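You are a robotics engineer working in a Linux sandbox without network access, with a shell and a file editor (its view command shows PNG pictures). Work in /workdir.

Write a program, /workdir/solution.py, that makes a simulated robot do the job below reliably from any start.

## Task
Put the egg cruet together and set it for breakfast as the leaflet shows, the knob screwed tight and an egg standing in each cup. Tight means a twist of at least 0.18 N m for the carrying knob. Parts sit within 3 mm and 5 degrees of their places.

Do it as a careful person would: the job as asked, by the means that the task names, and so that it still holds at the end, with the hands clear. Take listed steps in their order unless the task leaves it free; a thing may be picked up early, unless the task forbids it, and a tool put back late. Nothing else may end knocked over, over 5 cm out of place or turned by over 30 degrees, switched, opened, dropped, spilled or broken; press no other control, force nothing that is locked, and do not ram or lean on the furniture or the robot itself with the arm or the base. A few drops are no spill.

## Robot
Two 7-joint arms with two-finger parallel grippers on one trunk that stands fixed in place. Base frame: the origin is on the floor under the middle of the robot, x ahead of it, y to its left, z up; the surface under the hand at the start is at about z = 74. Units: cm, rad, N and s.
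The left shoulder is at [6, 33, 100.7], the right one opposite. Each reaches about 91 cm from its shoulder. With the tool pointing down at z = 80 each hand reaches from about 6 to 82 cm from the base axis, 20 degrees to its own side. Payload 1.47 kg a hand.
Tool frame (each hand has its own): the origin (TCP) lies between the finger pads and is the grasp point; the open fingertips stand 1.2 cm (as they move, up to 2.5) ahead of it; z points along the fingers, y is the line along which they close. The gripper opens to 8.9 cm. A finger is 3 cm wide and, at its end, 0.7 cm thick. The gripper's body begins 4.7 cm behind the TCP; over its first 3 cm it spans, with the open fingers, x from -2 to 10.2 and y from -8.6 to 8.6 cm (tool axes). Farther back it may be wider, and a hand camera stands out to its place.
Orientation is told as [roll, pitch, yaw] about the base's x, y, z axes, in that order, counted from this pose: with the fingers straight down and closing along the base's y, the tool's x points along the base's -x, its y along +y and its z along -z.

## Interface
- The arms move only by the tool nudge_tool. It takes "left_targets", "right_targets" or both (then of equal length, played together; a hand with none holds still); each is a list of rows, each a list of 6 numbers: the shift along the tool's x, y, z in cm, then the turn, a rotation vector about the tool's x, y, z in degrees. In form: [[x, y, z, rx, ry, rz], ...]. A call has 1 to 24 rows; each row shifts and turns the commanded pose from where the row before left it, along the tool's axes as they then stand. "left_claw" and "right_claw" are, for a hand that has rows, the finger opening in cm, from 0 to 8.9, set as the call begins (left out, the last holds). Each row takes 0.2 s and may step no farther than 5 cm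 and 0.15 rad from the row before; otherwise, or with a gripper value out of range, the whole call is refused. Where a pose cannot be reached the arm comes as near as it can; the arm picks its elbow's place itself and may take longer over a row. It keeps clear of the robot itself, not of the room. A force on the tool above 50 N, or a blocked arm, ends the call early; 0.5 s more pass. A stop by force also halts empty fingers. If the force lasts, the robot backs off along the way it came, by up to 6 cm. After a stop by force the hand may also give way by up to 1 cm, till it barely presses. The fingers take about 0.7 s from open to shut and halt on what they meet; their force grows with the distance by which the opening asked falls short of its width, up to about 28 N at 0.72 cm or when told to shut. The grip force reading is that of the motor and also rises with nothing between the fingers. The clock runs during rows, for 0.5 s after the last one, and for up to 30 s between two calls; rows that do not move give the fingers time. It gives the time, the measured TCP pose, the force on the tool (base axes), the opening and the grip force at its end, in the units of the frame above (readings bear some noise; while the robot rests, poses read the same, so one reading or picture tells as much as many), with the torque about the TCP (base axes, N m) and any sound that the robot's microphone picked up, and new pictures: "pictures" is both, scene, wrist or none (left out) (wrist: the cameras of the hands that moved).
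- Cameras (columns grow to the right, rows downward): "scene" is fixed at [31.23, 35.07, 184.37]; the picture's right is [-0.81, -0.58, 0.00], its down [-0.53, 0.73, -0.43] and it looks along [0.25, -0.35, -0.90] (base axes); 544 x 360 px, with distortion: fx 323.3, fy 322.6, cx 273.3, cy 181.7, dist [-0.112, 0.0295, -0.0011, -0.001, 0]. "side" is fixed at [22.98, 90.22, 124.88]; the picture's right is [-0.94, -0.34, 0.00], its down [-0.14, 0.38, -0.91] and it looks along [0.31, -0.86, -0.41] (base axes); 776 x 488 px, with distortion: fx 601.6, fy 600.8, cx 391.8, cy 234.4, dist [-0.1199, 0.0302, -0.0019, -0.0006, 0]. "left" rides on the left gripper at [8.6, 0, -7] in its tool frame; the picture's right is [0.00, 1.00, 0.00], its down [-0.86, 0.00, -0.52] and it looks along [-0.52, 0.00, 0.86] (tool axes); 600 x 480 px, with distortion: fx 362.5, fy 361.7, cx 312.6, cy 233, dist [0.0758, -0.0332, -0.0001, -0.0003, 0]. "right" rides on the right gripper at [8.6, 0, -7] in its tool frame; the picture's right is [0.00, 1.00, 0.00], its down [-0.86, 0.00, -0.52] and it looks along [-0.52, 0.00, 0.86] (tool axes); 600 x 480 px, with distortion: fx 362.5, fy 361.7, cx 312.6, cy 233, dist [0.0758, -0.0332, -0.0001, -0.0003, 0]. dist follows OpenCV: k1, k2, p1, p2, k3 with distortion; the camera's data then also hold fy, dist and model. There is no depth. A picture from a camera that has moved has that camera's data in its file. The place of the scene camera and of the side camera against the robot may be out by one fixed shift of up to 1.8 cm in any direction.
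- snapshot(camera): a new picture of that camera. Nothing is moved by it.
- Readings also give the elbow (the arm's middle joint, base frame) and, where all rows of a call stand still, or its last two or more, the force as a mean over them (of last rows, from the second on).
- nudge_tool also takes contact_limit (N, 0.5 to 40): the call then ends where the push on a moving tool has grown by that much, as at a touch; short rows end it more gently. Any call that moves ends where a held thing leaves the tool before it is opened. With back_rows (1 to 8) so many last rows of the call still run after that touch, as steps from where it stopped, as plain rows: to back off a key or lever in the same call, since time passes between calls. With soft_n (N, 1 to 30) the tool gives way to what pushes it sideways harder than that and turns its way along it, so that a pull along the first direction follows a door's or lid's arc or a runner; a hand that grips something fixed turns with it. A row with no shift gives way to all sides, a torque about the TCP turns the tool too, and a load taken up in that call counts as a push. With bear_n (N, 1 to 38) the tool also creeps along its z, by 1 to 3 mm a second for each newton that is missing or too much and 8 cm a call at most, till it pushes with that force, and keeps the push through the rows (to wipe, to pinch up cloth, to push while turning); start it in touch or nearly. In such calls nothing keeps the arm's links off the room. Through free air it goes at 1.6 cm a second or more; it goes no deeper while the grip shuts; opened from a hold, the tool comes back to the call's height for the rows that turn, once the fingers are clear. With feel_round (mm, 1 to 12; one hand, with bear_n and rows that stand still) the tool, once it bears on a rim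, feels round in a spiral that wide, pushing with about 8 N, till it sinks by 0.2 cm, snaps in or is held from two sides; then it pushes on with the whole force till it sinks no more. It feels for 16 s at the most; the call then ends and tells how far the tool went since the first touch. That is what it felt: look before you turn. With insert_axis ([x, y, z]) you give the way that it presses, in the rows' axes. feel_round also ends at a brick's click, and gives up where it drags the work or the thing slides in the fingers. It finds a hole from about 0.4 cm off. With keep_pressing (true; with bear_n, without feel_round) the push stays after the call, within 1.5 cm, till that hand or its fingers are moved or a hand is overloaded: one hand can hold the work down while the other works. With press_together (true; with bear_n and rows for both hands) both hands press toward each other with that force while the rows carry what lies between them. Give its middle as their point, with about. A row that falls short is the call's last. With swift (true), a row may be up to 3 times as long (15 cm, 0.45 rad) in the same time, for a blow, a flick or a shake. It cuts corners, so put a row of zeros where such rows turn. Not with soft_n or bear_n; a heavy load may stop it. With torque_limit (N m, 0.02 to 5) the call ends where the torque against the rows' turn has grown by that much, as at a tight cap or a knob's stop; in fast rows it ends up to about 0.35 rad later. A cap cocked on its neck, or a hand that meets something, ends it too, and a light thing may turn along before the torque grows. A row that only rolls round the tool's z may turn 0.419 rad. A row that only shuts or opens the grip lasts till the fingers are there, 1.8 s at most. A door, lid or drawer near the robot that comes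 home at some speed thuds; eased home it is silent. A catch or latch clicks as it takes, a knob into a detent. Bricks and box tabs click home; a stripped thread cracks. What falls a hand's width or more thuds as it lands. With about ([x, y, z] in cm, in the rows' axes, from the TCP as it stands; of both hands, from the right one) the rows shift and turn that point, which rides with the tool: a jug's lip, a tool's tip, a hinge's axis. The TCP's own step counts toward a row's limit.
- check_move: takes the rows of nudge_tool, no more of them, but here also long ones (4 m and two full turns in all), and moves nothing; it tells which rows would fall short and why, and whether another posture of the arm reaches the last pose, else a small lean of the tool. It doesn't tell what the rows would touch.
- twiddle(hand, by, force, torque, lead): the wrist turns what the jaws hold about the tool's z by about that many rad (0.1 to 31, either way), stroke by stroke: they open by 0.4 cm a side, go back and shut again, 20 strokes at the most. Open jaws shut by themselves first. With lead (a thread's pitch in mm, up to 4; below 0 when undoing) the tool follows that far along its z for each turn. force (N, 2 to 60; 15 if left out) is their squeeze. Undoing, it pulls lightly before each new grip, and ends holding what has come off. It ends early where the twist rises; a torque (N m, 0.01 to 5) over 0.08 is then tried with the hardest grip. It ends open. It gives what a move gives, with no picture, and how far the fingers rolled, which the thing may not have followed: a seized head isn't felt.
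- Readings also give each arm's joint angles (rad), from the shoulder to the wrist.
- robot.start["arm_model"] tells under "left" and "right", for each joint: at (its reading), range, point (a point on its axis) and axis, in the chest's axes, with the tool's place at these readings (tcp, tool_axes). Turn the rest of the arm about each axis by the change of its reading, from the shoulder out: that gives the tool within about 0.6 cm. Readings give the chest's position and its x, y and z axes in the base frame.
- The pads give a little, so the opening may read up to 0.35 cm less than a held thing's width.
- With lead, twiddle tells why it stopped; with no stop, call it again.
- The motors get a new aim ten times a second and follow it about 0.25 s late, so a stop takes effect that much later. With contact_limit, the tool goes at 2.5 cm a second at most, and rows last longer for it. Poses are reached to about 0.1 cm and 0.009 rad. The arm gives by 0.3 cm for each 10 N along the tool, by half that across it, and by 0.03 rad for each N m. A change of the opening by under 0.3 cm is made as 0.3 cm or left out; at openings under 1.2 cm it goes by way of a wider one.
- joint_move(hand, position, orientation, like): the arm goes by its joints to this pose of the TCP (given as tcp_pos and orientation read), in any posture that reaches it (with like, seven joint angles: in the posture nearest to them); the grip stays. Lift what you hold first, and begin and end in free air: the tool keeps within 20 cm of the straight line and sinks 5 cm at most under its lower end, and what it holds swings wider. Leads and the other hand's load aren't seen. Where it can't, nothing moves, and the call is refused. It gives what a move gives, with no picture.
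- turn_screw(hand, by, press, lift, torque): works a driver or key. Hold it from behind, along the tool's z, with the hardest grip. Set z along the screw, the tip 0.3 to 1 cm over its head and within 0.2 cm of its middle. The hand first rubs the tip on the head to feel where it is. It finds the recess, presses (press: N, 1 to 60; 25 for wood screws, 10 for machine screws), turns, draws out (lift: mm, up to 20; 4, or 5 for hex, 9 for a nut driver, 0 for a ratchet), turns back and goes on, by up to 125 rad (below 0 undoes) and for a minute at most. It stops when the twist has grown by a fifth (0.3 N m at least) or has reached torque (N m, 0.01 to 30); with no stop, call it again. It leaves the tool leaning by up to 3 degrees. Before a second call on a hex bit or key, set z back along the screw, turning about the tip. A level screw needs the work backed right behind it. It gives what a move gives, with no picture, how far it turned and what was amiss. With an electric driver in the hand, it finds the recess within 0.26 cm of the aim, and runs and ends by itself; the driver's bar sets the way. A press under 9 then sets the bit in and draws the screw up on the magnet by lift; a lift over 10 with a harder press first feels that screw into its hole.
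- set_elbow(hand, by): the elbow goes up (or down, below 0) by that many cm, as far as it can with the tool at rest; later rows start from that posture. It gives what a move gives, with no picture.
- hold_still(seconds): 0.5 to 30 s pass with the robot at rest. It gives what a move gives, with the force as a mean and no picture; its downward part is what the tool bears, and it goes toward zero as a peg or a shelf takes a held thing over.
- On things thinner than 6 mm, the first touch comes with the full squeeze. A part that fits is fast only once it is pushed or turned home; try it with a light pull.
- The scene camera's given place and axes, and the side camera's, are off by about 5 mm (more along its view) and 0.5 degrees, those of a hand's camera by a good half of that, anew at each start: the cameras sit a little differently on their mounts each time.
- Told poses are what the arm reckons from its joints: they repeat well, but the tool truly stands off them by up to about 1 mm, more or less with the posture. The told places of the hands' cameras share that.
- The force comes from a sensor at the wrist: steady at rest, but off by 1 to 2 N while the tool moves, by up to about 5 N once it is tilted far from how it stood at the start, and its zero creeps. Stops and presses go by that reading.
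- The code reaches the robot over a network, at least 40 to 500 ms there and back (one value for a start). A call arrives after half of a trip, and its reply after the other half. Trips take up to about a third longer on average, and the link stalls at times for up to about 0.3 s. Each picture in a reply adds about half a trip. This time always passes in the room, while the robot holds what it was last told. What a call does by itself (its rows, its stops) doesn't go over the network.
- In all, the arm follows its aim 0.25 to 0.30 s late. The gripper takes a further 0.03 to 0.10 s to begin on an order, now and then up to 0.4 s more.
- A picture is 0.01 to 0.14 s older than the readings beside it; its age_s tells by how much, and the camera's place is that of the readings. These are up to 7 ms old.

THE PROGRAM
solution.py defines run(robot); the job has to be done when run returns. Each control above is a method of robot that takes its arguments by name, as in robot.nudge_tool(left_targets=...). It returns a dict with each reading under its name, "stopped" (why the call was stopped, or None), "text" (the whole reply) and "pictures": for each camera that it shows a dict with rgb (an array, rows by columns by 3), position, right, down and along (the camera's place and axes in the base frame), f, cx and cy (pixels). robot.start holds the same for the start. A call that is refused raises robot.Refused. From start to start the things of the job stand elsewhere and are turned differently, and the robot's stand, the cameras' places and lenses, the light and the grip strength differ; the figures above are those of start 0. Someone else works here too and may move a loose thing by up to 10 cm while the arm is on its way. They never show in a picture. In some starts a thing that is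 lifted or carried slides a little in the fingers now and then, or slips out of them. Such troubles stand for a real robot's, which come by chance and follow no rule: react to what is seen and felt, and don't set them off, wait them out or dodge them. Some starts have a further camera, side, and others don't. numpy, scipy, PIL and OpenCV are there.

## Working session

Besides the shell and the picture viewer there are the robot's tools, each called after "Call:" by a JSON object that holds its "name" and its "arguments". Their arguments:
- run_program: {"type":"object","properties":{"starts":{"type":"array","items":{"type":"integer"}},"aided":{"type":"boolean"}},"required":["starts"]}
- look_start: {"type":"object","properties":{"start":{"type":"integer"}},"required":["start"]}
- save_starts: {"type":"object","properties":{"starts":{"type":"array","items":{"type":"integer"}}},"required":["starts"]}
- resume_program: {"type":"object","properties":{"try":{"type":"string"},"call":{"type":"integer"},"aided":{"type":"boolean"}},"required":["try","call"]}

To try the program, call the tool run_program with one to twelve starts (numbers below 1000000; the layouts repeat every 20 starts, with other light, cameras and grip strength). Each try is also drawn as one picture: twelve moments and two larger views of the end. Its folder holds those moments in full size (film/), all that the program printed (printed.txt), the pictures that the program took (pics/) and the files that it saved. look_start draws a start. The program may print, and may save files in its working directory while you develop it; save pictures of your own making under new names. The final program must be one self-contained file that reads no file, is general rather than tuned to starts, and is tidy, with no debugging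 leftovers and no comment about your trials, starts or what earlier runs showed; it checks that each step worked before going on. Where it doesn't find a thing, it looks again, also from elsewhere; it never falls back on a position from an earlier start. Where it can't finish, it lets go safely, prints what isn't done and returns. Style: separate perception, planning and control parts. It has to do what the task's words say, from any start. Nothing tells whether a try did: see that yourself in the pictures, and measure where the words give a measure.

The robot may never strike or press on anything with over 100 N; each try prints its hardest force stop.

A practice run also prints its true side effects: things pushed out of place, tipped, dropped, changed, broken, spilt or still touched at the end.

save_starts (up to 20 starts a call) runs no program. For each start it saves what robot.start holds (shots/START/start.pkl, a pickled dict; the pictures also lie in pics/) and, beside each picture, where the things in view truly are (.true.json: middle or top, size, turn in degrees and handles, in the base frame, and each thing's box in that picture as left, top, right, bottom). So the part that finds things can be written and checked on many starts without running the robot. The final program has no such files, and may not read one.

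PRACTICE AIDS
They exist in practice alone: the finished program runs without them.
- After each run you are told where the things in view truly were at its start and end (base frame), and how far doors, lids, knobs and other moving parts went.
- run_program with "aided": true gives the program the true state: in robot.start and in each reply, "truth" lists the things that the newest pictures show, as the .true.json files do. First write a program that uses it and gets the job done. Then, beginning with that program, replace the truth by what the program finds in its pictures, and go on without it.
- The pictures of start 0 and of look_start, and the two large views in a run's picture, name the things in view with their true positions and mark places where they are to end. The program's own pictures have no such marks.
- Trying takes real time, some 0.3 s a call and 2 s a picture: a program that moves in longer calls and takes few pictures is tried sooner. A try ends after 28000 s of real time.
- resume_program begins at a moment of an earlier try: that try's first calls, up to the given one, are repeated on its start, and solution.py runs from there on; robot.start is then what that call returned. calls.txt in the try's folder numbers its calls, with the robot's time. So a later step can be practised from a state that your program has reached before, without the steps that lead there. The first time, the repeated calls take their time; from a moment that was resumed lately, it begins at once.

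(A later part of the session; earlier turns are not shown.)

```bash
cd /workdir; wc -l src/*.py; cat src/00_head.py src/10_geometry.py src/20_shapes.py
```

```text
    13 src/00_head.py
   162 src/10_geometry.py
    94 src/20_shapes.py
   161 src/22_models.py
    41 src/24_hand.py
    42 src/26_leaflet.py
   116 src/30_view.py
   193 src/32_fit.py
   242 src/34_scene.py
    64 src/36_held.py
   112 src/40_kinematics.py
    86 src/42_routes.py
    76 src/44_grips.py
   218 src/46_transfers.py
    90 src/50_control.py
    62 src/52_arms.py
    91 src/54_lookout.py
   187 src/56_handler.py
   124 src/60_job.py
  2174 total
"""Assemble the egg cruet as its leaflet shows and set it for breakfast.

The file has five sections: geometry, the models of the things, perception, planning and
control; the job at the end ties them together. Lengths are in cm, poses are 4 x 4 matrices.
"""
from dataclasses import dataclass, field
from functools import cached_property
from itertools import islice

import cv2
import numpy as np
from scipy.spatial.transform import Rotation

# ======================================================================================
# Geometry
# ======================================================================================

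X, Y, Z = np.eye(3)


def unit(vectors):
    vectors = np.asarray(vectors, float)
    return vectors / np.maximum(np.linalg.norm(vectors, axis=-1, keepdims=True), 1e-9)


def frame(rotation=np.eye(3), origin=(0, 0, 0)):
    """Poses from rotations and origins, which broadcast against each other."""
    rotation, origin = np.asarray(rotation, float), np.asarray(origin, float)
    pose = np.zeros(np.broadcast_shapes(rotation.shape[:-2], origin.shape[:-1]) + (4, 4))
    pose[..., :3, :3], pose[..., :3, 3], pose[..., 3, 3] = rotation, origin, 1
    return pose


def shift(x=0.0, y=0.0, z=0.0):
    return frame(origin=np.stack(np.broadcast_arrays(x, y, z), -1))


def turn(axis, degrees):
    return frame(Rotation.from_rotvec(np.multiply.outer(np.radians(degrees), axis)).as_matrix())


def inverse(pose):
    rotation = np.swapaxes(pose[..., :3, :3], -1, -2)
    return frame(rotation, -(rotation @ pose[..., :3, 3:])[..., 0])


def place(pose, points):
    """Points given in the pose's frame, expressed in the frame around it."""
    points = np.asarray(points, float)
    if points.ndim == 1:
        return pose[..., :3, :3] @ points + pose[..., :3, 3]
    return points @ np.swapaxes(pose[..., :3, :3], -1, -2) + pose[..., None, :3, 3]


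def products(first, second):
    """Every pose of the first set followed by every pose of the second."""
    return (np.reshape(first, (-1, 1, 4, 4)) @ np.reshape(second, (1, -1, 4, 4))).reshape(-1, 4, 4)


def moved(pose, step, pivot):
    """The pose after a shift step[:3] and a turn step[3:] about the pivot."""
    change = Rotation.from_rotvec(step[3:]).as_matrix()
    return frame(change, pivot + step[:3] - change @ pivot) @ pose


def rotation_between(first, second):
    """The rotation vector that takes the first pose's axes to the second's."""
    change = second[..., :3, :3] @ np.swapaxes(first[..., :3, :3], -1, -2)
    return Rotation.from_matrix(change).as_rotvec()


def angle(first, second):
    return np.degrees(np.arccos(np.clip((unit(first) * unit(second)).sum(-1), -1, 1)))


def swing(source, target):
    """The smallest turn that takes one direction to another."""
    return turn(unit(np.cross(source, target) + 1e-9 * Y), angle(source, target))


def span(reach, step):
    """Values from -reach to reach that include zero."""
    count = int(round(reach / step))
    return step * np.arange(-count, count + 1)


def lattice(xs, ys, zs=(0.0,)):
    return np.stack(np.meshgrid(xs, ys, zs, indexing="ij"), -1).reshape(-1, 3)


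@dataclass
class Solids:
    """A set of boxes with rounded upright edges; a cylinder is a box that is all rounding."""
    poses: np.ndarray
    halves: np.ndarray
    roundings: np.ndarray

    def __add__(self, other):
        return Solids(np.concatenate([self.poses, other.poses]), np.concatenate([self.halves, other.halves]),
                      np.concatenate([self.roundings, other.roundings]))

    def __getitem__(self, chosen):
        return Solids(self.poses[chosen], self.halves[chosen], self.roundings[chosen])

    def at(self, pose):
        return Solids(pose @ self.poses, self.halves, self.roundings)

    def grown(self, margin):
        return Solids(self.poses, self.halves + margin, np.maximum(self.roundings + margin, 0))

    def to_local(self, points):
        return (points - self.poses[:, None, :3, 3]) @ self.poses[:, :3, :3]

    def local_distances(self, local):
        beyond, rounding = np.abs(local) - self.halves[:, None], self.roundings[:, None]
        x, y, z = beyond[..., 0] + rounding, beyond[..., 1] + rounding, beyond[..., 2]
        side = np.sqrt(np.maximum(x, 0) ** 2 + np.maximum(y, 0) ** 2) + np.minimum(np.maximum(x, y), 0) - rounding
        return np.sqrt(np.maximum(side, 0) ** 2 + np.maximum(z, 0) ** 2) + np.minimum(np.maximum(side, z), 0)

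    def distances(self, points):
        """The signed distance of each solid (rows) to each point (columns)."""
        return self.local_distances(self.to_local(np.reshape(points, (-1, 3))))

    def clearance(self, centres, radii, limit=3.0):
        """For each row of spheres, its least distance to any solid, up to the limit."""
        middles = centres.mean(1)
        extents = (np.linalg.norm(centres - middles[:, None], axis=2) + radii).max(1)
        least = np.full(len(centres), limit)
        for index, near in enumerate(self.distances(middles) < extents + limit):
            if near.any():
                gaps = self[[index]].distances(centres[near]).reshape(near.sum(), -1) - radii
                least[near] = np.minimum(least[near], gaps.min(1))
        return least

    def block(self, points, eye):
        """Which of the points are hidden from the eye."""
        start = self.to_local(points)
        way = self.to_local(eye[None]) - start + 1e-9
        first, second = (-self.halves[:, None] - start) / way, (self.halves[:, None] - start) / way
        enter = np.maximum(np.minimum(first, second).max(2), 0.25 / np.linalg.norm(eye - points, axis=1))
        leave = np.minimum(np.maximum(first, second).min(2), 1)
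        inside = self.local_distances(start + way * ((enter + leave) / 2)[..., None]) < 0
        return ((enter < leave) & inside).any(0)


NOTHING = Solids(np.zeros((0, 4, 4)), np.zeros((0, 3)), np.zeros(0))


def box(xs, ys, zs, rounding=0.0):
    limits = np.array([xs, ys, zs], float)
    return Solids(frame(origin=[limits.mean(1)]), np.abs(np.diff(limits)).T / 2, np.array([rounding]))


def cylinder(radius, zs, x=0.0, y=0.0):
    return box((x - radius, x + radius), (y - radius, y + radius), zs, radius)


def rounded_outline(half_x, half_y, rounding, step):
    """Points and outward normals round a rectangle with rounded corners."""
    inner = np.array([half_x - rounding, half_y - rounding, 0])
    arc_points = int(round(rounding * np.pi / 2 / step))
    points, normals = [], []
    for quarter in range(4):
        bearings = (quarter + (np.arange(arc_points) + 0.5) / max(arc_points, 1)) * np.pi / 2
        arc = np.stack([np.cos(bearings), np.sin(bearings), 0 * bearings], -1)
        side = np.round(turn(Z, 90 * quarter)[:3, 0])
        along = np.cross(Z, side)
        count = int(round(2 * abs(inner @ along) / step))
        fractions = (2 * np.arange(count) + 1) / max(count, 1) - 1
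        points += [inner * (side + np.outer(fractions, along)) + rounding * side,
                   inner * (side + along) + rounding * arc]
        normals += [np.tile(side, (count, 1)), arc]
    return np.concatenate(points), np.concatenate(normals)


# ======================================================================================
# Models: what the things look like and the room they take
# ======================================================================================
# A shape tells, for eyes given in its own frame, the edges that a camera sees there:
# points, tangents and which of them show.


class Lathe:
    """A turned shape: a profile of (radius, height) points and the rings that show on it."""

    def __init__(self, profile, rings=(), step=0.3):
        self.profile = np.array(profile, float)
        samples, normals = [], []
        for start, end in zip(self.profile, self.profile[1:]):
            count = max(1, int(round(np.linalg.norm(end - start) / step)))
            samples += [start + (end - start) * (k + 0.5) / count for k in range(count)]
            normals += [unit([end[1] - start[1], start[0] - end[0]])] * count
        self.samples, self.normals = np.array(samples), np.array(normals)
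        circles = [rounded_outline(radius, radius, radius, step) for radius, _ in rings]
        self.ring_points = np.concatenate([np.zeros((0, 3))] + [c[0] + r[1] * Z for c, r in zip(circles, rings)])
        self.ring_tangents = np.cross(Z, np.concatenate([np.zeros((0, 3))] + [c[1] for c in circles]))

    def radius(self, heights):
        return np.interp(heights, self.profile[:, 1], self.profile[:, 0], left=0, right=0)

    def edges(self, eyes):
        (radius, height), (outward, upward) = np.tile(self.samples.T, 2), np.tile(self.normals.T, 2)
        cosine = (radius - upward * (eyes[:, 2:] - height) / np.maximum(outward, 1e-3)) \
            / np.maximum(np.hypot(eyes[:, :1], eyes[:, 1:2]), 1e-3)
        bearing = np.arctan2(eyes[:, 1:2], eyes[:, :1]) \
            + np.repeat([1, -1], len(self.samples)) * np.arccos(np.clip(cosine, -1, 1))
        radial = np.stack([np.cos(bearing), np.sin(bearing), 0 * bearing], -1)
        points = radial * radius[:, None] + np.outer(height, Z)
        tangents = unit(np.cross(radial * outward[:, None] + np.outer(upward, Z), eyes[:, None] - points))
        repeat = (len(eyes), 1, 1)
        points = np.concatenate([points, np.tile(self.ring_points, repeat)], 1)
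        tangents = np.concatenate([tangents, np.tile(self.ring_tangents, repeat)], 1)
        exists = np.concatenate([np.abs(cosine) < 1, np.ones((len(eyes), len(self.ring_points)), bool)], 1)
        return points, tangents, exists & ~self.hides(points, eyes)

    def hides(self, points, eyes):
        steps = np.array([0.1, 0.25, 0.5, 0.8, 1.2, 1.7, 2.3, 3.0, 3.8, 4.7])
        probes = points + steps[:, None, None, None] * unit(eyes[:, None] - points)
        return (np.hypot(probes[..., 0], probes[..., 1]) < self.radius(probes[..., 2]) - 0.02).any(0)


class Ovoid:
    """A smooth egg shape on the z axis; taper narrows its top, flatness squashes it along x."""

    def __init__(self, radius, bottom, top, taper=0.0, flatness=1.0, count=48):
        latitude = np.linspace(-np.pi / 2, np.pi / 2, 91)
        self.centre = Z * (bottom + top) / 2
        self.radii = radius * np.cos(latitude) * (1 - taper * np.sin(latitude))
        self.heights = (top - bottom) / 2 * np.sin(latitude)
        self.slopes = np.arctan2(-np.gradient(self.radii), np.gradient(self.heights))
        self.scale = np.array([flatness, 1, 1])
        self.bearings = np.linspace(0, 2 * np.pi, count, endpoint=False)[:, None]

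    def edges(self, eyes):
        eyes = ((eyes - self.centre) / self.scale)[:, None]
        ahead = unit(eyes)
        across = unit(np.cross(ahead, Z) + 1e-6 * X)
        sideways = np.cos(self.bearings) * across + np.sin(self.bearings) * np.cross(ahead, across)
        normals = sideways
        for _ in range(3):
            slopes = np.arcsin(np.clip(normals[..., 2:], -1, 1))
            points = unit(normals * [1, 1, 0]) * np.interp(slopes, self.slopes, self.radii) \
                + Z * np.interp(slopes, self.slopes, self.heights)
            lean = (sideways * points).sum(-1) / (ahead * (eyes - points)).sum(-1)
            normals = unit(sideways + lean[..., None] * ahead)
        tangents = unit(np.cross(normals, eyes - points) * self.scale)
        return points * self.scale + self.centre, tangents, np.ones(points.shape[:2], bool)


class Slab:
    """A flat piece between two heights. Outlines are (x, y, half_x, half_y, rounding)."""

    def __init__(self, bottom, top, outlines=(), holes=(), step=0.3):
        pieces = []
        for outline, is_hole in [(o, False) for o in outlines] + [(h, True) for h in holes]:
            points, normals = rounded_outline(*outline[2:], step)
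            for height, face in ((top, Z), (bottom, -Z)):
                faces = np.tile(face, (len(points), 1))
                pieces.append((points + [*outline[:2], height], np.cross(Z, normals),
                               faces, faces if is_hole else normals))
        self.points, self.tangents, self.faces, self.walls = map(np.concatenate, zip(*pieces))

    def edges(self, eyes):
        sight = eyes[:, None] - self.points
        shows = ((sight * self.faces).sum(-1) > 0) | ((sight * self.walls).sum(-1) > 0)
        repeat = (len(eyes), 1, 1)
        return np.tile(self.points, repeat), np.tile(self.tangents, repeat), shows
```

```bash
cd /workdir; cat src/22_models.py src/24_hand.py src/26_leaflet.py
```

```text
PAINTS = ("tan", "brown", "yellow", "blue", "white", "dark", "plain")


def band(paint, radius, height, slope=0.0):
    """Spots of paint round a turned shape, as rows of point, normal and paint number."""
    radial = turn(Z, np.arange(0, 360, 30))[:, :3, 0]
    return np.column_stack([radius * radial + height * Z, unit(radial + slope * Z), np.full(12, PAINTS.index(paint))])


def patch(paint, points, normal):
    return np.column_stack([points, np.tile(normal, (len(points), 1)), np.full(len(points), PAINTS.index(paint))])


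def disc(paint, radius, height, normal):
    return patch(paint, band(paint, radius, height)[::2, :3], normal)


@dataclass(eq=False)
class Model:
    """A kind of thing. Its z runs from foot to top; rests are the tilts at which it is likely to lie.

    A turned thing looks the same all round its z, a reversible one is the same upside down,
    and one that stands can be left on its foot on a flat top.
    """
    name: str
    shapes: list
    spots: list
    solids: Solids
    height: float = 0.0
    rests: tuple = (0,)
    turned: bool = False
    reversible: bool = False
    stands: bool = True

    def edges(self, eyes):
        return [np.concatenate(parts, 1) for parts in zip(*(shape.edges(eyes) for shape in self.shapes))]

    def paint(self, eyes):
        """The spots of paint, their paint numbers and, for each eye, which of them face it."""
        spots = np.concatenate(self.spots)
        facing = (unit(eyes[:, None] - spots[:, :3]) * spots[:, 3:6]).sum(-1) > 0.35
        return spots[:, :3], spots[:, 6].astype(int), facing

    @cached_property
    def hull(self):
        """Points all over the surface."""
        return self.edges(100 * unit(lattice((-1, 0.1, 1), (-1, 0.1, 1), (-0.8, 0.1, 0.8))))[0].reshape(-1, 3)

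    def centre(self, pose):
        return place(pose, self.height / 2 * Z)

    def lowest(self, pose):
        return place(pose, self.hull)[..., 2].min(-1)

    @cached_property
    def twins(self):
        """The changes of pose that leave it as it is."""
        spins = turn(Z, np.arange(0, 360, 15 if self.turned else 180))
        return products([np.eye(4), shift(z=self.height) @ turn(Y, 180)][:1 + self.reversible], spins)

    def aligned(self, pose, like):
        """The pose that means the same as the given one and is most like the other."""
        pose = max(pose @ self.twins, key=lambda twin: (twin[:3, :3] * like[:3, :3]).sum())
        return frame((swing(like[:3, 2], pose[:3, 2]) @ like)[:3, :3], pose[:3, 3]) if self.turned else pose

    def levelled(self, pose):
        """The same pose, for a turned thing with its y level."""
        heading = np.degrees(np.arctan2(pose[1, 2], pose[0, 2]))
        return shift(*pose[:3, 3]) @ turn(Z, heading) @ turn(Y, angle(pose[:3, 2], Z)) if self.turned else pose

    def deviation(self, pose, wanted):
        """How far it is from the wanted pose: in cm, and in degrees of lean and of turn in all."""
        pose = self.aligned(pose, wanted)
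        return np.array([np.linalg.norm(self.centre(pose) - self.centre(wanted)), angle(pose[:3, 2], wanted[:3, 2]),
                         np.degrees(np.linalg.norm(rotation_between(pose, wanted)))])

    def resting(self, tilts, step=15):
        """Poses on the plane z = 0 with the middle over the origin, at every heading that makes a difference."""
        poses = np.concatenate([
            turn(Z, np.arange(0, 1 if self.turned and tilt % 180 == 0 else 360, step))
            @ turn(Y, tilt) @ shift(z=-self.height / 2) for tilt in tilts])
        return shift(z=-self.lowest(poses)) @ poses


POT = Model("pot",
            [Lathe([(1.45, 0), (1.45, 4.52), (1.38, 4.55), (1.38, 5.25), (1.14, 5.6)],
                   rings=[(1.45, 0), (1.45, 4.53), (1.14, 5.6)])],
            [band("plain", 1.45, height) for height in (0.9, 2.2, 3.5)] + [disc("plain", 0.7, 5.6, Z)],
            cylinder(1.45, (0, 5.6)), 5.6, (0, 90), True)
COLUMN = Model("column",
               [Lathe([(1.2, 0), (1.2, 0.5), (1.08, 1.0), (1.08, 3.9), (1.2, 4.4), (1.2, 4.9)],
                      rings=[(1.2, 0), (1.2, 4.9), (0.8, 0), (0.8, 4.9)], step=0.25)],
               [band("tan", 1.1, height) for height in (0.6, 1.8, 3.1, 4.3)]
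               + [disc("tan", 1.0, 0, -Z), disc("tan", 1.0, 4.9, Z)],
               cylinder(1.2, (0, 4.9)), 4.9, (0, 90), True, True)
KNOB = Model("knob",
             [Lathe([(1.1, 0), (1.1, 0.4), (0.7, 0.7), (0.56, 3.2), (1.4, 3.7), (1.4, 5.1), (0.9, 5.8)],
                    rings=[(1.1, 0), (1.1, 0.4), (1.4, 3.7), (0.9, 5.8)], step=0.25)],
             [band("plain", 0.6, 2.0), band("plain", 1.4, 4.5), disc("plain", 0.5, 5.8, Z), disc("plain", 0.7, 0, -Z)],
             cylinder(1.1, (0, 0.7)) + cylinder(0.7, (0.7, 3.2)) + cylinder(1.42, (3.2, 5.8)), 5.8, (0, 85, 180), True)
CUP = Model("cup",
            [Lathe([(1.65, 0), (1.71, 0.76), (1.15, 1.22), (1.15, 1.57), (1.89, 2.3), (2.18, 2.9), (2.3, 3.6),
                    (2.42, 4.42)],
                   rings=[(1.65, 0), (1.71, 0.76), (1.86, 2.31), (2.08, 2.67), (2.28, 3.32), (2.29, 4.46)])],
            [band("blue", 1.71, 0.4), band("blue", 2.0, 2.5, -0.5), band("blue", 2.4, 3.9, -0.1),
             disc("white", 1.4, 4.3, Z), disc("white", 1.0, 0, -Z)],
            cylinder(1.71, (0, 2.1)) + cylinder(2.2, (2.1, 2.9)) + cylinder(2.45, (2.9, 4.4)), 4.4, (0, 79, 180), True)
EGG = Model("egg", [Ovoid(2.145, 0, 5.7, taper=0.1, count=60)],
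            [band("tan", *ring) for ring in ((1.0, 0.3, -3), (1.9, 1.3, -0.5), (2.15, 2.6, 0), (1.8, 4.1, 0.5),
                                             (1.0, 5.3, 2))],
            cylinder(1.55, (0, 5.7)) + cylinder(1.95, (0.7, 4.7)) + cylinder(2.15, (1.4, 3.8)), 5.7, (0, 88), True,
            stands=False)

SPOON_HOLES = (-3.2, 3.2, -5.8, 5.8)
BAR = Model("spoon bar",
            [Slab(0, 1, [(0, 0, 1.3, 7.1, 1.3)], [(0, 0, 0.57, 0.57, 0)] + [(0, y, 0.53, 0.53, 0.53) for y in SPOON_HOLES])],
            [patch("tan", lattice((-0.6, 0.6), (-4.5, -2, -1.2, 1.2, 2, 4.5), (z,)), normal)
             for z, normal in ((1, Z), (0, -Z))]
            + [patch("tan", lattice((1.3 * side,), span(5, 2), (0.5,)), side * X) for side in (-1, 1)],
            box((-1.3, 1.3), (-7.1, 7.1), (0, 1), 1.3), 1.0, (0, 35, 90), reversible=True)
SPOON = Model("spoon",
              [Lathe([(0.2, 0), (0.34, 0.2), (0.34, 7.25), (0.24, 8.65)], rings=[(0.2, 0)]),
               Ovoid(1.03, 8.65, 11.7, flatness=0.34, count=36)],
              [band("yellow", 0.1, height) for height in (3.5, 5.5, 7.5)]
              + [band("yellow", 0.2, 9.7), band("yellow", 0.2, 10.7), disc("yellow", 0.1, 11, Z)],
              cylinder(0.34, (0, 8.65)) + box((-0.35, 0.35), (-1.03, 1.03), (8.65, 11.7), 0.35), 11.7, (88,), stands=False)

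CUP_SEATS = [(4.7, -3.6), (4.7, 3.6), (-4.7, -3.6), (-4.7, 3.6)]
POT_SEATS = {"salt pot": 9.0, "pepper pot": -9.0}
BASE_THICKNESS, POST_HEIGHT, STUD_HEIGHT = 1.7, 5.85, 6.9
BASE_SLAB = box((-7.8, 7.8), (-11.5, 11.5), (-BASE_THICKNESS, 0), 4.0)
POST = box((-0.5, 0.5), (-0.5, 0.5), (0, POST_HEIGHT)) + cylinder(0.3, (POST_HEIGHT, STUD_HEIGHT))
BASE = Model("base",
             [Slab(-0.6, 0, holes=[(x, y, 1.75, 1.75, 1.75) for x, y in CUP_SEATS]
                   + [(0, y, 1.5, 1.5, 1.5) for y in POT_SEATS.values()], step=0.35),
              Slab(-0.6, 0, holes=[(0, y, 0.485, 0.485, 0.485) for y in SPOON_HOLES], step=0.2)],
             [patch("white", lattice((-2.5, 2.5), (-7.5, -1.5, 1.5, 7.5)), Z)], BASE_SLAB + POST)

TABLE = Model("table", [Slab(-0.1, 0, [(0, 0, 40, 60, 0)], step=2.0)],
              [patch("white", lattice((-36, -25, 0), (-56, 56)), Z)], box((-40, 40), (-60, 60), (-10, 0)))
WALLS = box((-140, 60), (-80, -60), (-70, 200)) + box((40, 60), (-80, 160), (-70, 200)) \
    + box((-100, -77), (-80, 160), (-70, 200))
TRAY_HEIGHT = 0.9
TRAY = Model("tray", [Slab(0, TRAY_HEIGHT, [(0, 0, 12.6, 13.6, 1.5)], step=1.0)],
             [patch("dark", lattice((-11.8, 11.8), span(12, 4), (TRAY_HEIGHT,)), Z),
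              patch("dark", lattice(span(8, 4), (-12.8, 12.8), (TRAY_HEIGHT,)), Z)],
             box((-12.6, 12.6), (-13.6, 13.6), (0, TRAY_HEIGHT), 1.5))
RINGS = [(x, y) for x in (-0.3, -8.5) for y in (9.2, 1.0)]
RACK = box((7.2, 9.8), (-4.3, 12.3), (0, 3.7))
RACK_HOLES = [(8.5, y) for y in (10.75, 6.25, 1.75, -2.75)]
TRAY_FITTINGS = sum((cylinder(2.0, (0, 1.8), x, y) for x, y in RINGS), RACK)
LEAFLET_LEAN = turn(Y, -60)
LEAFLET = Model("leaflet", [Slab(-0.1, 0, [(14.85, 0, 14.85, 21, 0)], step=1.0)],
                [patch("white", lattice((0.5, 29), span(20, 4)), Z)], box((0, 29.7), (-21, 21), (-8, 0)))
TEA_BOX = Model("tea box", [Slab(0, 4.2, [(0, 0, 6.2, 9.5, 0)], step=1.0), Slab(5.3, 5.4, holes=[(0, 0, 4.7, 8.0, 0)], step=1.0)],
                [patch("brown", lattice((-5.4, 0), (-8.7, -4, 4, 8.7), (4.2,)), Z),
                 patch("brown", lattice((-6.2,), (-8.7, -5, 5, 8.7), (1,)), -X),
                 patch("plain", lattice((-7.2,), span(9, 3)), Z)],
                box((-6.2, 6.2), (-9.5, 9.5), (0, 5.4)))


CAMERA = frame(np.column_stack([Y, unit([-0.8551, 0, -0.5185]), unit([-0.5185, 0, 0.8551])]), (8.6, 0, -7))
FULL_OPENING = 8.9
WRIST_BEHIND, WRIST_ASIDE, ARM_LENGTH = 24.65, 7.6, 64.9


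def fingertip(width):
    """How far the fingertips stand ahead of the tool's origin; they swing on links."""
    return np.sqrt(5.5 ** 2 - (np.asarray(width) / 2 - 0.9) ** 2) - 3.0


# Spheres (x, y, z, radius) round the hand. A finger's are counted from the middle of its pad's tip.
FINGER_SPHERES = np.array([(x, 0.35, z, 0.37) for x in span(1.2, 0.6) for z in (-0.36, -0.85)]
                          + [(x, 0.65, z, 0.67) for x in span(0.9, 0.9) for z in (-1.6, -2.5, -3.4, -4.3)]
                          + [(0, y, z, 1.5) for y, z in ((0.8, -5.3), (1.9, -6.1), (3.0, -6.9), (4.0, -7.7))])
PALM_SPHERES = np.array([(0, y, -7.1, 2.6) for y in span(3.1, 1.55)]
                        + [(0, -2, -10, 3.7), (0, 2, -10, 3.7), (0, -0.8, -13.5, 4.4), (0, 0.8, -13.5, 4.4),
                           (0, 0, -17, 5), (0, 0, -21, 5), (0, -5.4, -16.7, 1.8), (-4.4, 0, -9.4, 2.2),
                           (-4.4, 0, -11.2, 2.2), (9.3, 0, -8.5, 2.6), (7, 0, -10.3, 1.3), (5, 0, -11.6, 1.3)])
HAND_RADII = np.concatenate([FINGER_SPHERES[:, 3], FINGER_SPHERES[:, 3], PALM_SPHERES[:, 3]])
# Spheres (link, x, outward, z, radius) round the arm, from its shoulder, with all joints at zero.
ARM_SPHERES = np.array([(1, 0, 0, 12, 5), (2, 0, 0, 20, 5), (2, 4, 0, 28, 5.5), (3, 5.25, 6.3, 29.3, 4.7),
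                        (3, 1, 6.3, 37, 4.7), (3, -2.5, 1, 42, 4.7), (4, -2.5, 0, 49, 4.5), (4, -2.5, 6, 56, 3.8),
                        (4, -2.5, 6, 63.55, 4.2), (5, -2.5, 0, 63.55, 4.5), (5, -10.1, 0, 62, 4.8)])


def hand_centres(widths):
    """The centres of the hand's spheres in the tool's frame, for one opening or many."""
    widths = np.asarray(widths, float)
    finger = FINGER_SPHERES[:, :3] + (np.multiply.outer(widths / 2, Y) + np.multiply.outer(fingertip(widths), Z))[..., None, :]
    palm = np.broadcast_to(PALM_SPHERES[:, :3], widths.shape + (len(PALM_SPHERES), 3))
    return np.concatenate([finger, finger * [1, -1, 1], palm], -2)


def finger_solids(width):
    """The fingers as they stand in their own camera's sight."""
    tip, pad = fingertip(width), width / 2
    finger = box((-1.7, 1.7), (pad - 0.1, pad + 1.45), (tip - 5, tip + 0.15)) \
        + box((-1.6, 1.6), (pad - 0.4, pad + 5.5), (tip - 9, tip - 3.8))
    return finger + finger.at(turn(Z, 180))


@dataclass(eq=False)
class Place:
    """A pose for a part, which goes down the last depth into a seat or a hole.

    The leaflet's places have names; on names the place that one is in, if that isn't the base itself.
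    """
    model: Model
    pose: np.ndarray
    depth: float = 0.0
    name: str = ""
    on: str = ""

    @property
    def rise(self):
        """How high above it a part is free to be carried."""
        return max(self.depth + 2.5, 5.0)

    @property
    def slack(self):
        """How far above it a part may come to rest and yet be in; the knob still has to be screwed down."""
        return 1.0 if not self.depth else {KNOB: 0.6, EGG: 0.6}.get(self.model, 0.35)

    def at(self, pose):
        return Place(self.model, pose @ self.pose, self.depth, self.name, self.on)


SEAT_DEPTH, POT_DEPTH, SPOON_DEPTH, EGG_HEIGHT = 0.8, 0.8, 0.8, 1.95
BAR_TOP = COLUMN.height + BAR.height
LEAFLET_STEPS = (
    [Place(COLUMN, shift(), STUD_HEIGHT, "column"),
     Place(BAR, shift(z=COLUMN.height), STUD_HEIGHT - COLUMN.height, "spoon bar"),
     Place(KNOB, shift(z=BAR_TOP), STUD_HEIGHT - BAR_TOP, "knob")]
    + [Place(CUP, shift(x, y, -SEAT_DEPTH), SEAT_DEPTH, f"cup {k + 1}") for k, (x, y) in enumerate(CUP_SEATS)]
    + [Place(EGG, shift(x, y, EGG_HEIGHT - SEAT_DEPTH), CUP.height - EGG_HEIGHT, f"egg {k + 1}", f"cup {k + 1}")
       for k, (x, y) in enumerate(CUP_SEATS)]
    + [Place(POT, shift(0, y, -POT_DEPTH), POT_DEPTH, name) for name, y in POT_SEATS.items()]
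    + [Place(SPOON, shift(0, y, -SPOON_DEPTH), BAR_TOP + SPOON_DEPTH, f"spoon {k + 1}", "spoon bar")
       for k, y in enumerate(SPOON_HOLES)])
TRAY_HOLDERS = ([Place(EGG, shift(x, y, TRAY_HEIGHT + 0.2), 0.7) for x, y in RINGS]
                + [Place(SPOON, shift(x, y, TRAY_HEIGHT), 2.8) for x, y in RACK_HOLES])
```

```bash
cd /workdir; cat src/30_view.py src/32_fit.py
```

```text
# ======================================================================================
# Perception
# ======================================================================================

DIRECTIONS = 8


def ramp(values, low, high):
    return np.clip((values - low) / (high - low), 0, 1)


class View:
    """An undistorted picture, the pose of its camera and what is known to block its sight."""

    def __init__(self, picture, mount=np.eye(4), offset=np.zeros(3)):
        axes = np.column_stack([picture["right"], picture["down"], picture["along"]])
        self.told = frame(Rotation.from_matrix(axes).as_matrix(), picture["position"] + offset)
        self.pose = self.told @ mount
        self.focal = np.array([picture["f"], picture.get("fy", picture["f"])])
        self.centre = np.array([picture["cx"], picture["cy"]])
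        lens = np.array([[self.focal[0], 0, self.centre[0]], [0, self.focal[1], self.centre[1]], [0, 0, 1]])
        raw = np.asarray(picture["rgb"], np.float32)
        self.size = np.array(raw.shape[1::-1])
        maps = cv2.initUndistortRectifyMap(lens, np.array(picture.get("dist", np.zeros(5))), None, lens,
                                           tuple(self.size), cv2.CV_32FC1)
        self.image = cv2.GaussianBlur(cv2.remap(raw, *maps, cv2.INTER_CUBIC, borderMode=cv2.BORDER_REPLICATE),
                                      (0, 0), 0.8)
        self.valid = np.all([(m > 3) & (m < limit - 4) for m, limit in zip(maps, self.size)], 0)
        self.valid[[0, -1]] = self.valid[:, [0, -1]] = False
        self.hand = NOTHING

    @property
    def eye(self):
        return self.pose[:3, 3]

    def project(self, points):
        """Pixels and depths of world points."""
        local = (points - self.eye) @ self.pose[:3, :3]
        depth = np.maximum(local[..., 2], 1e-3)
        return local[..., :2] / depth[..., None] * self.focal + self.centre, depth

    def pixel_size(self, point):
        return np.linalg.norm(point - self.eye) / self.focal[0]

    def lookup(self, image, pixels):
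        columns, rows = np.moveaxis(np.clip(np.rint(pixels), 0, self.size - 1).astype(int), -1, 0)
        return image[rows, columns]

    def sees(self, points, blockers=NOTHING):
        pixels, depth = self.project(points)
        return (depth > 1) & self.lookup(self.valid, pixels) & ~(self.hand + blockers).block(points, self.eye)

    @cached_property
    def grain(self):
        """Per pixel, the direction across the edge as a doubled-angle phasor as long as the contrast."""
        dx, dy = (cv2.Sobel(self.image, cv2.CV_32F, *order, scale=1 / 8) for order in ((1, 0), (0, 1)))
        real, imaginary = (cv2.blur(cv2.transform(part, np.full((1, 3), 1 / 3, np.float32)), (3, 3))
                           for part in (dx * dx - dy * dy, 2 * dx * dy))
        return ((real + 1j * imaginary) / np.maximum(np.hypot(real, imaginary), 1e-6) ** 0.5).astype(np.complex64)

    @cached_property
    def cues(self):
        """Maps, from 0 to 255, of edges in each direction and of each paint."""
        contrast, bearing = np.abs(self.grain) ** 2, np.angle(self.grain)
        strength = contrast / (contrast + 10)
        edges = [strength * ramp(np.cos(bearing - np.float32(2 * np.pi * k / DIRECTIONS)), 0.45, 0.9)
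                 for k in range(DIRECTIONS)]
        edges = [cv2.blur(cv2.dilate(edge, np.ones((3, 3))), (3, 3)) for edge in edges]
        return (255 * np.array(edges + self.paints()) * self.valid).astype(np.uint8)

    @cached_property
    def white(self):
        """The colour that pale grey things have in this picture."""
        sample = self.image[::6, ::6].reshape(-1, 3) + 1
        neutral = sample[sample.max(1) < 1.5 * sample.min(1)]
        return np.median(neutral[neutral.sum(1) >= np.percentile(neutral.sum(1), 70)], axis=0)

    def paints(self):
        red, green, blue = np.moveaxis((self.image + 4) / (self.white + 4), 2, 0)
        warmth, redness, light = np.log(red / blue), np.log(red / green), (red + green + blue) / 3
        plain = 1 - ramp(np.abs(warmth), 0.3, 0.5)
        maps = {"tan": ramp(warmth, 0.35, 0.6) * ramp(redness, 0.12, 0.22),
                "brown": ramp(warmth, 0.3, 0.55) * ramp(redness, 0.25, 0.4),
                "yellow": ramp(np.log(green / blue), 0.4, 0.7) * (1 - ramp(redness, 0.25, 0.35)),
                "blue": ramp(-warmth, 0.3, 0.6),
                "white": plain * ramp(light, 0.25, 0.5),
                "dark": plain * (1 - ramp(light, 0.5, 0.7)),
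                "plain": plain}
        return [maps[name] for name in PAINTS]

    def hints(self, points, paints):
        """Whether there are edges among the points, in several directions, and one of the paints."""
        columns, rows = np.rint(self.project(points)[0]).clip(0, self.size - 1).astype(int).T
        cues = self.cues[:, rows, columns] > 128
        return cues[:DIRECTIONS].any(1).sum() > 3 and cues[DIRECTIONS + paints].any()

    def find_edges(self, pixels, normals, reach):
        """For each pixel, the offset along its normal to the likeliest edge, and how surely it is one."""
        offsets = np.arange(-reach - 1, reach + 1.01, 0.5)
        line = pixels[:, None] + offsets[:, None] * normals[:, None]
        aside = normals[:, None, ::-1] * [1.5, -1.5]
        profile = sum(cv2.remap(self.image, (line + k * aside).astype(np.float32), None, cv2.INTER_LINEAR,
                                borderMode=cv2.BORDER_REPLICATE) for k in (-1, 0, 1)) / 3
        contrast = np.linalg.norm(profile[:, 2:] - profile[:, :-2], axis=2) / np.sqrt(3)
        before, middle, after = contrast[:, :-2], contrast[:, 1:-1], contrast[:, 2:]
        offsets = offsets[2:-2]
        merit = np.sqrt(middle) * np.exp(-0.7 * (offsets / reach) ** 2) * (middle >= before) * (middle > after)
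        rows, best = np.arange(len(pixels)), merit.argmax(1)
        before, middle, after = before[rows, best], middle[rows, best], after[rows, best]
        between = np.clip(0.25 * (before - after) / np.minimum(before - 2 * middle + after, -1e-6), -0.5, 0.5)
        found = offsets[best] + between
        grain = self.lookup(self.grain, pixels + found[:, None] * normals)
        agreement = np.cos(np.angle(grain) - 2 * np.arctan2(normals[:, 1], normals[:, 0]))
        return found, middle ** 2 / (middle ** 2 + 6) * ramp(agreement, 0.3, 0.85) * (merit.max(1) > 0)


@dataclass
class Trace:
    """A model's visible edge points in one view, set against the edges of the picture."""
    points: np.ndarray
    normals: np.ndarray
    gradients: np.ndarray
    offsets: np.ndarray
    lengths: np.ndarray
    sureness: np.ndarray
    in_sight: float

    def jacobian(self, pivot):
        """How the offsets answer to a shift and to a turn about the pivot."""
        return np.hstack([self.gradients, np.cross(self.points - pivot, self.gradients)])


def trace(model, pose, view, blockers, reach, drift=(0, 0)):
    points, tangents, shows = (part[0] for part in model.edges(place(inverse(pose), view.eye)[None]))
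    points, tangents = place(pose, points[shows]), tangents[shows] @ pose[:3, :3].T
    clear = view.sees(points, blockers)
    if clear.sum() < 8:
        return None
    points, tangents = points[clear], tangents[clear]
    pixels, depth = view.project(points)
    along = view.project(points + 0.01 * tangents)[0] - pixels
    normals = unit(along[:, ::-1] * [1, -1])
    gradients = np.column_stack([normals * view.focal, -((pixels - view.centre) * normals).sum(1)])
    offsets, sureness = view.find_edges(pixels + drift, normals, reach)
    lengths = np.minimum(np.linalg.norm(along, axis=1) * depth / (0.01 * view.focal[0]), 1)
    return Trace(points, normals, gradients / depth[:, None] @ view.pose[:3, :3].T,
                 offsets, lengths, sureness, clear.mean())


def robust_step(jacobian, offsets, weights, prior, excess, reach):
    """Least squares that gives up on stray edges; prior is an information matrix, excess the way from its mean."""
    step = np.zeros(jacobian.shape[1])
    for scale in np.geomspace(reach, max(0.3 * reach, 0.9), 5):
        trust = 0.5 * weights / (1 + ((offsets - jacobian @ step) / scale) ** 2) ** 2
        step = np.linalg.solve(jacobian.T @ (jacobian * trust[:, None]) + prior,
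                               jacobian.T @ (trust * offsets) - prior @ excess)
    return step


@dataclass
class Fit:
    """A pose with the share of its outline that lies on edges and of its paint that is right.

    Sight counts the views that had it in sight, each by the share of the outline it could see.
    """
    pose: np.ndarray
    outline: float = 0.0
    paint: float = 0.0
    sight: float = 0.0

    @property
    def quality(self):
        return self.outline * (0.3 + 0.7 * self.paint) * min(1.0, 0.5 + self.sight)


FREE = (1.0, 1.0, 1.0, 0.3, 0.3, 0.3)
LEVEL = (1.0, 1.0, 0.05, 0.002, 0.002, 0.1)
SQUARE = (1.0, 1.0, 0.01, 0.002, 0.002, 0.1)
NUDGED = (0.15, 0.15, 0.005, 5e-4, 5e-4, 3e-3)
SLIDING = (0.3, 0.3, 0.005, 5e-4, 5e-4, 0.03)


def fit(model, pose, views, blockers=NOTHING, spread=FREE, axes=np.eye(3), reaches=(6, 4, 3, 2)):
    """Pull a pose onto the edges in the views; spread says how far it may go, along and about the axes.

    Each view but the last may be a pixel or so off, so the result agrees best with the last one.
    """
    slack = np.repeat([1.2] * (len(views) - 1) + [0.3], 2)
    prior = np.diag(np.concatenate([np.zeros(6), slack ** -2]))
    basis = np.kron(np.eye(2), axes)
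    prior[:6, :6] = basis @ np.diag(np.array(spread) ** -2.0) @ basis.T
    excess = np.zeros(len(prior))
    for reach in reaches:
        pivot = model.centre(pose)
        traces = {k: t for k, view in enumerate(views)
                  if (t := trace(model, pose, view, blockers, reach, excess[6 + 2 * k:8 + 2 * k]))}
        if not traces:
            return Fit(pose)
        jacobian = np.vstack([np.hstack([t.jacobian(pivot), np.kron(np.eye(len(views))[k], t.normals)])
                              for k, t in traces.items()])
        offsets, lengths, sureness = (np.concatenate([getattr(t, name) for t in traces.values()])
                                      for name in ("offsets", "lengths", "sureness"))
        step = robust_step(jacobian, offsets, lengths * sureness, prior, excess, reach)
        excess += step
        pose = moved(pose, step[:6], pivot)
    on_edge = sureness * np.exp(-0.5 * ((offsets - jacobian @ step) / 1.1) ** 2)
    return Fit(pose, np.average(on_edge, weights=lengths), paint_agreement(model, pose, views, blockers),
               sum(t.in_sight for t in traces.values()))


def paint_agreement(model, pose, views, blockers):
    values = []
    for view in views:
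        spots, paints, facing = model.paint(place(inverse(pose), view.eye)[None])
        spots = place(pose, spots)
        shows = facing[0] & view.sees(spots, blockers)
        columns, rows = np.rint(view.project(spots[shows])[0]).clip(0, view.size - 1).astype(int).T
        values += list(view.cues[DIRECTIONS + paints[shows], rows, columns] / 255)
    return np.mean(values) if values else 0.5


def tones(pose, views, blockers):
    """How light the spots on a pot's body are against the pale things round it."""
    values = []
    for view in views:
        spots, _, facing = POT.paint(place(inverse(pose), view.eye)[None])
        spots = place(pose, spots[facing[0] & (spots[:, 2] < 4)])
        pixels = view.project(spots[view.sees(spots, blockers)])[0]
        values += list((view.lookup(view.image, pixels) / view.white).mean(1))
    return values


def spread_picks(weights, count):
    """For each row of weights, so many indices spread evenly over its weight."""
    sums = np.cumsum(weights + 1e-9, axis=1)
    marks = (np.arange(count) + 0.5) / count * sums[:, -1:]
    return (sums[:, None] < marks[..., None]).sum(2)


def match(model, poses, shifts, view, edge_count=48, paint_count=12):
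    """How much the view looks like the model at each pose (rows) moved by each shift (columns)."""
    eyes = place(inverse(poses), view.eye - shifts.mean(0))
    points, tangents, shows = model.edges(eyes)
    lengths = np.linalg.norm(np.cross(tangents, unit(eyes[:, None] - points)), axis=2)
    picks = spread_picks(shows * lengths, edge_count)[..., None]
    points, tangents = np.take_along_axis(points, picks, 1), np.take_along_axis(tangents, picks, 1)
    central = shift(*shifts.mean(0)) @ poses
    along = view.project(place(central, points + 0.01 * tangents))[0] - view.project(place(central, points))[0]
    directions = np.rint(np.arctan2(-along[..., 0], along[..., 1]) * DIRECTIONS / np.pi).astype(int) % DIRECTIONS
    spots, paints, facing = model.paint(eyes)
    picks = spread_picks(facing, paint_count)
    channels = np.concatenate([directions, DIRECTIONS + paints[picks]], 1).astype(np.int32)
    lens = view.pose[:3, :3] @ np.array([[view.focal[0], 0, 0], [0, view.focal[1], 0], [*(view.centre + 0.5), 1]])
    rays = ((place(poses, np.concatenate([points, spots[picks]], 1)) - view.eye) @ lens).astype(np.float32)
    steps = (shifts @ lens).astype(np.float32)
    depth = np.maximum(rays[..., 2:] + steps[:, 2], 1)
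    columns, rows = (((rays[..., k:k + 1] + steps[:, k]) / depth).clip(0, int(view.size[k]) - 1).astype(np.int32)
                     for k in (0, 1))
    values = view.cues.ravel().take((channels[..., None] * int(view.size[1]) + rows) * int(view.size[0]) + columns)
    return values[:, :edge_count].mean(1) / 255 * (0.3 + 0.7 * values[:, edge_count:].mean(1) / 255)


def best_matches(model, poses, shifts, views, count, apart=1.0):
    """The best scores over all views with their poses; each differs from the better ones in place or direction."""
    centres = model.centre(poses).mean(0) + shifts
    total, weight = np.zeros((len(poses), len(shifts))), np.full(len(shifts), 0.15)
    for view in views:
        sees = view.sees(centres) if model.height else np.ones(len(shifts), bool)
        if sees.any():
            total[:, sees] += match(model, poses, shifts[sees], view)
            weight += sees
    scores, found = total / weight, []
    for _ in range(count):
        row, column = np.unravel_index(scores.argmax(), scores.shape)
        if scores[row, column] <= 0:
            break
        found.append((scores[row, column], shift(*shifts[column]) @ poses[row]))
        alike = angle(poses[:, :3, 2], poses[row, :3, 2]) < 40
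        scores[np.ix_(alike, np.linalg.norm(shifts - shifts[column], axis=1) <= apart)] = 0
    return found


def calibrate(views, base):
    """The correction to a hand camera's told mount, and the base's pose, from views of the base."""
    spread = np.concatenate([[1, 1, 0.15, 0.002, 0.002, 0.1], [0.4] * 3, [0.007] * 3, [0.8] * 2 * len(views)])
    excess, mount = np.zeros(len(spread)), np.eye(4)
    sights = [fit(BASE, pose, [view], POST.at(pose), LEVEL[:2] + (0.5,) + LEVEL[3:]) for view in views
              for _, pose in best_matches(BASE, base[None], lattice(span(1.6, 0.1), span(1.6, 0.1)), [view], 1)]
    targets = []
    for view, sight in zip(views, sights):
        found = trace(BASE, sight.pose, view, POST.at(sight.pose), 2) if sight.quality > 0.35 else None
        if found:
            pixels = view.project(found.points)[0] + found.offsets[:, None] * found.normals
            targets.append((view, place(inverse(sight.pose), found.points), pixels, found))
    for reach in (30, 8, 3, 2) if targets else ():
        rows, offsets = [], []
        for k, (view, local, pixels, found) in enumerate(targets):
            view.pose = view.told @ mount
            camera = -found.jacobian(view.eye) @ np.kron(np.eye(2), view.pose[:3, :3])
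            rows.append(np.hstack([found.jacobian(base[:3, 3]), camera, np.kron(np.eye(len(views))[k], found.normals)]))
            miss = pixels - view.project(place(base, local))[0] - excess[12 + 2 * k:14 + 2 * k]
            offsets.append((miss * found.normals).sum(1))
        weights = np.concatenate([found.sureness * found.lengths for *_, found in targets])
        step = robust_step(np.vstack(rows), np.concatenate(offsets), weights, np.diag(spread ** -2), excess, reach)
        excess += step
        base, mount = moved(base, step[:6], base[:3, 3]), mount @ moved(np.eye(4), step[6:12], np.zeros(3))
    return mount, base, len(targets)
```

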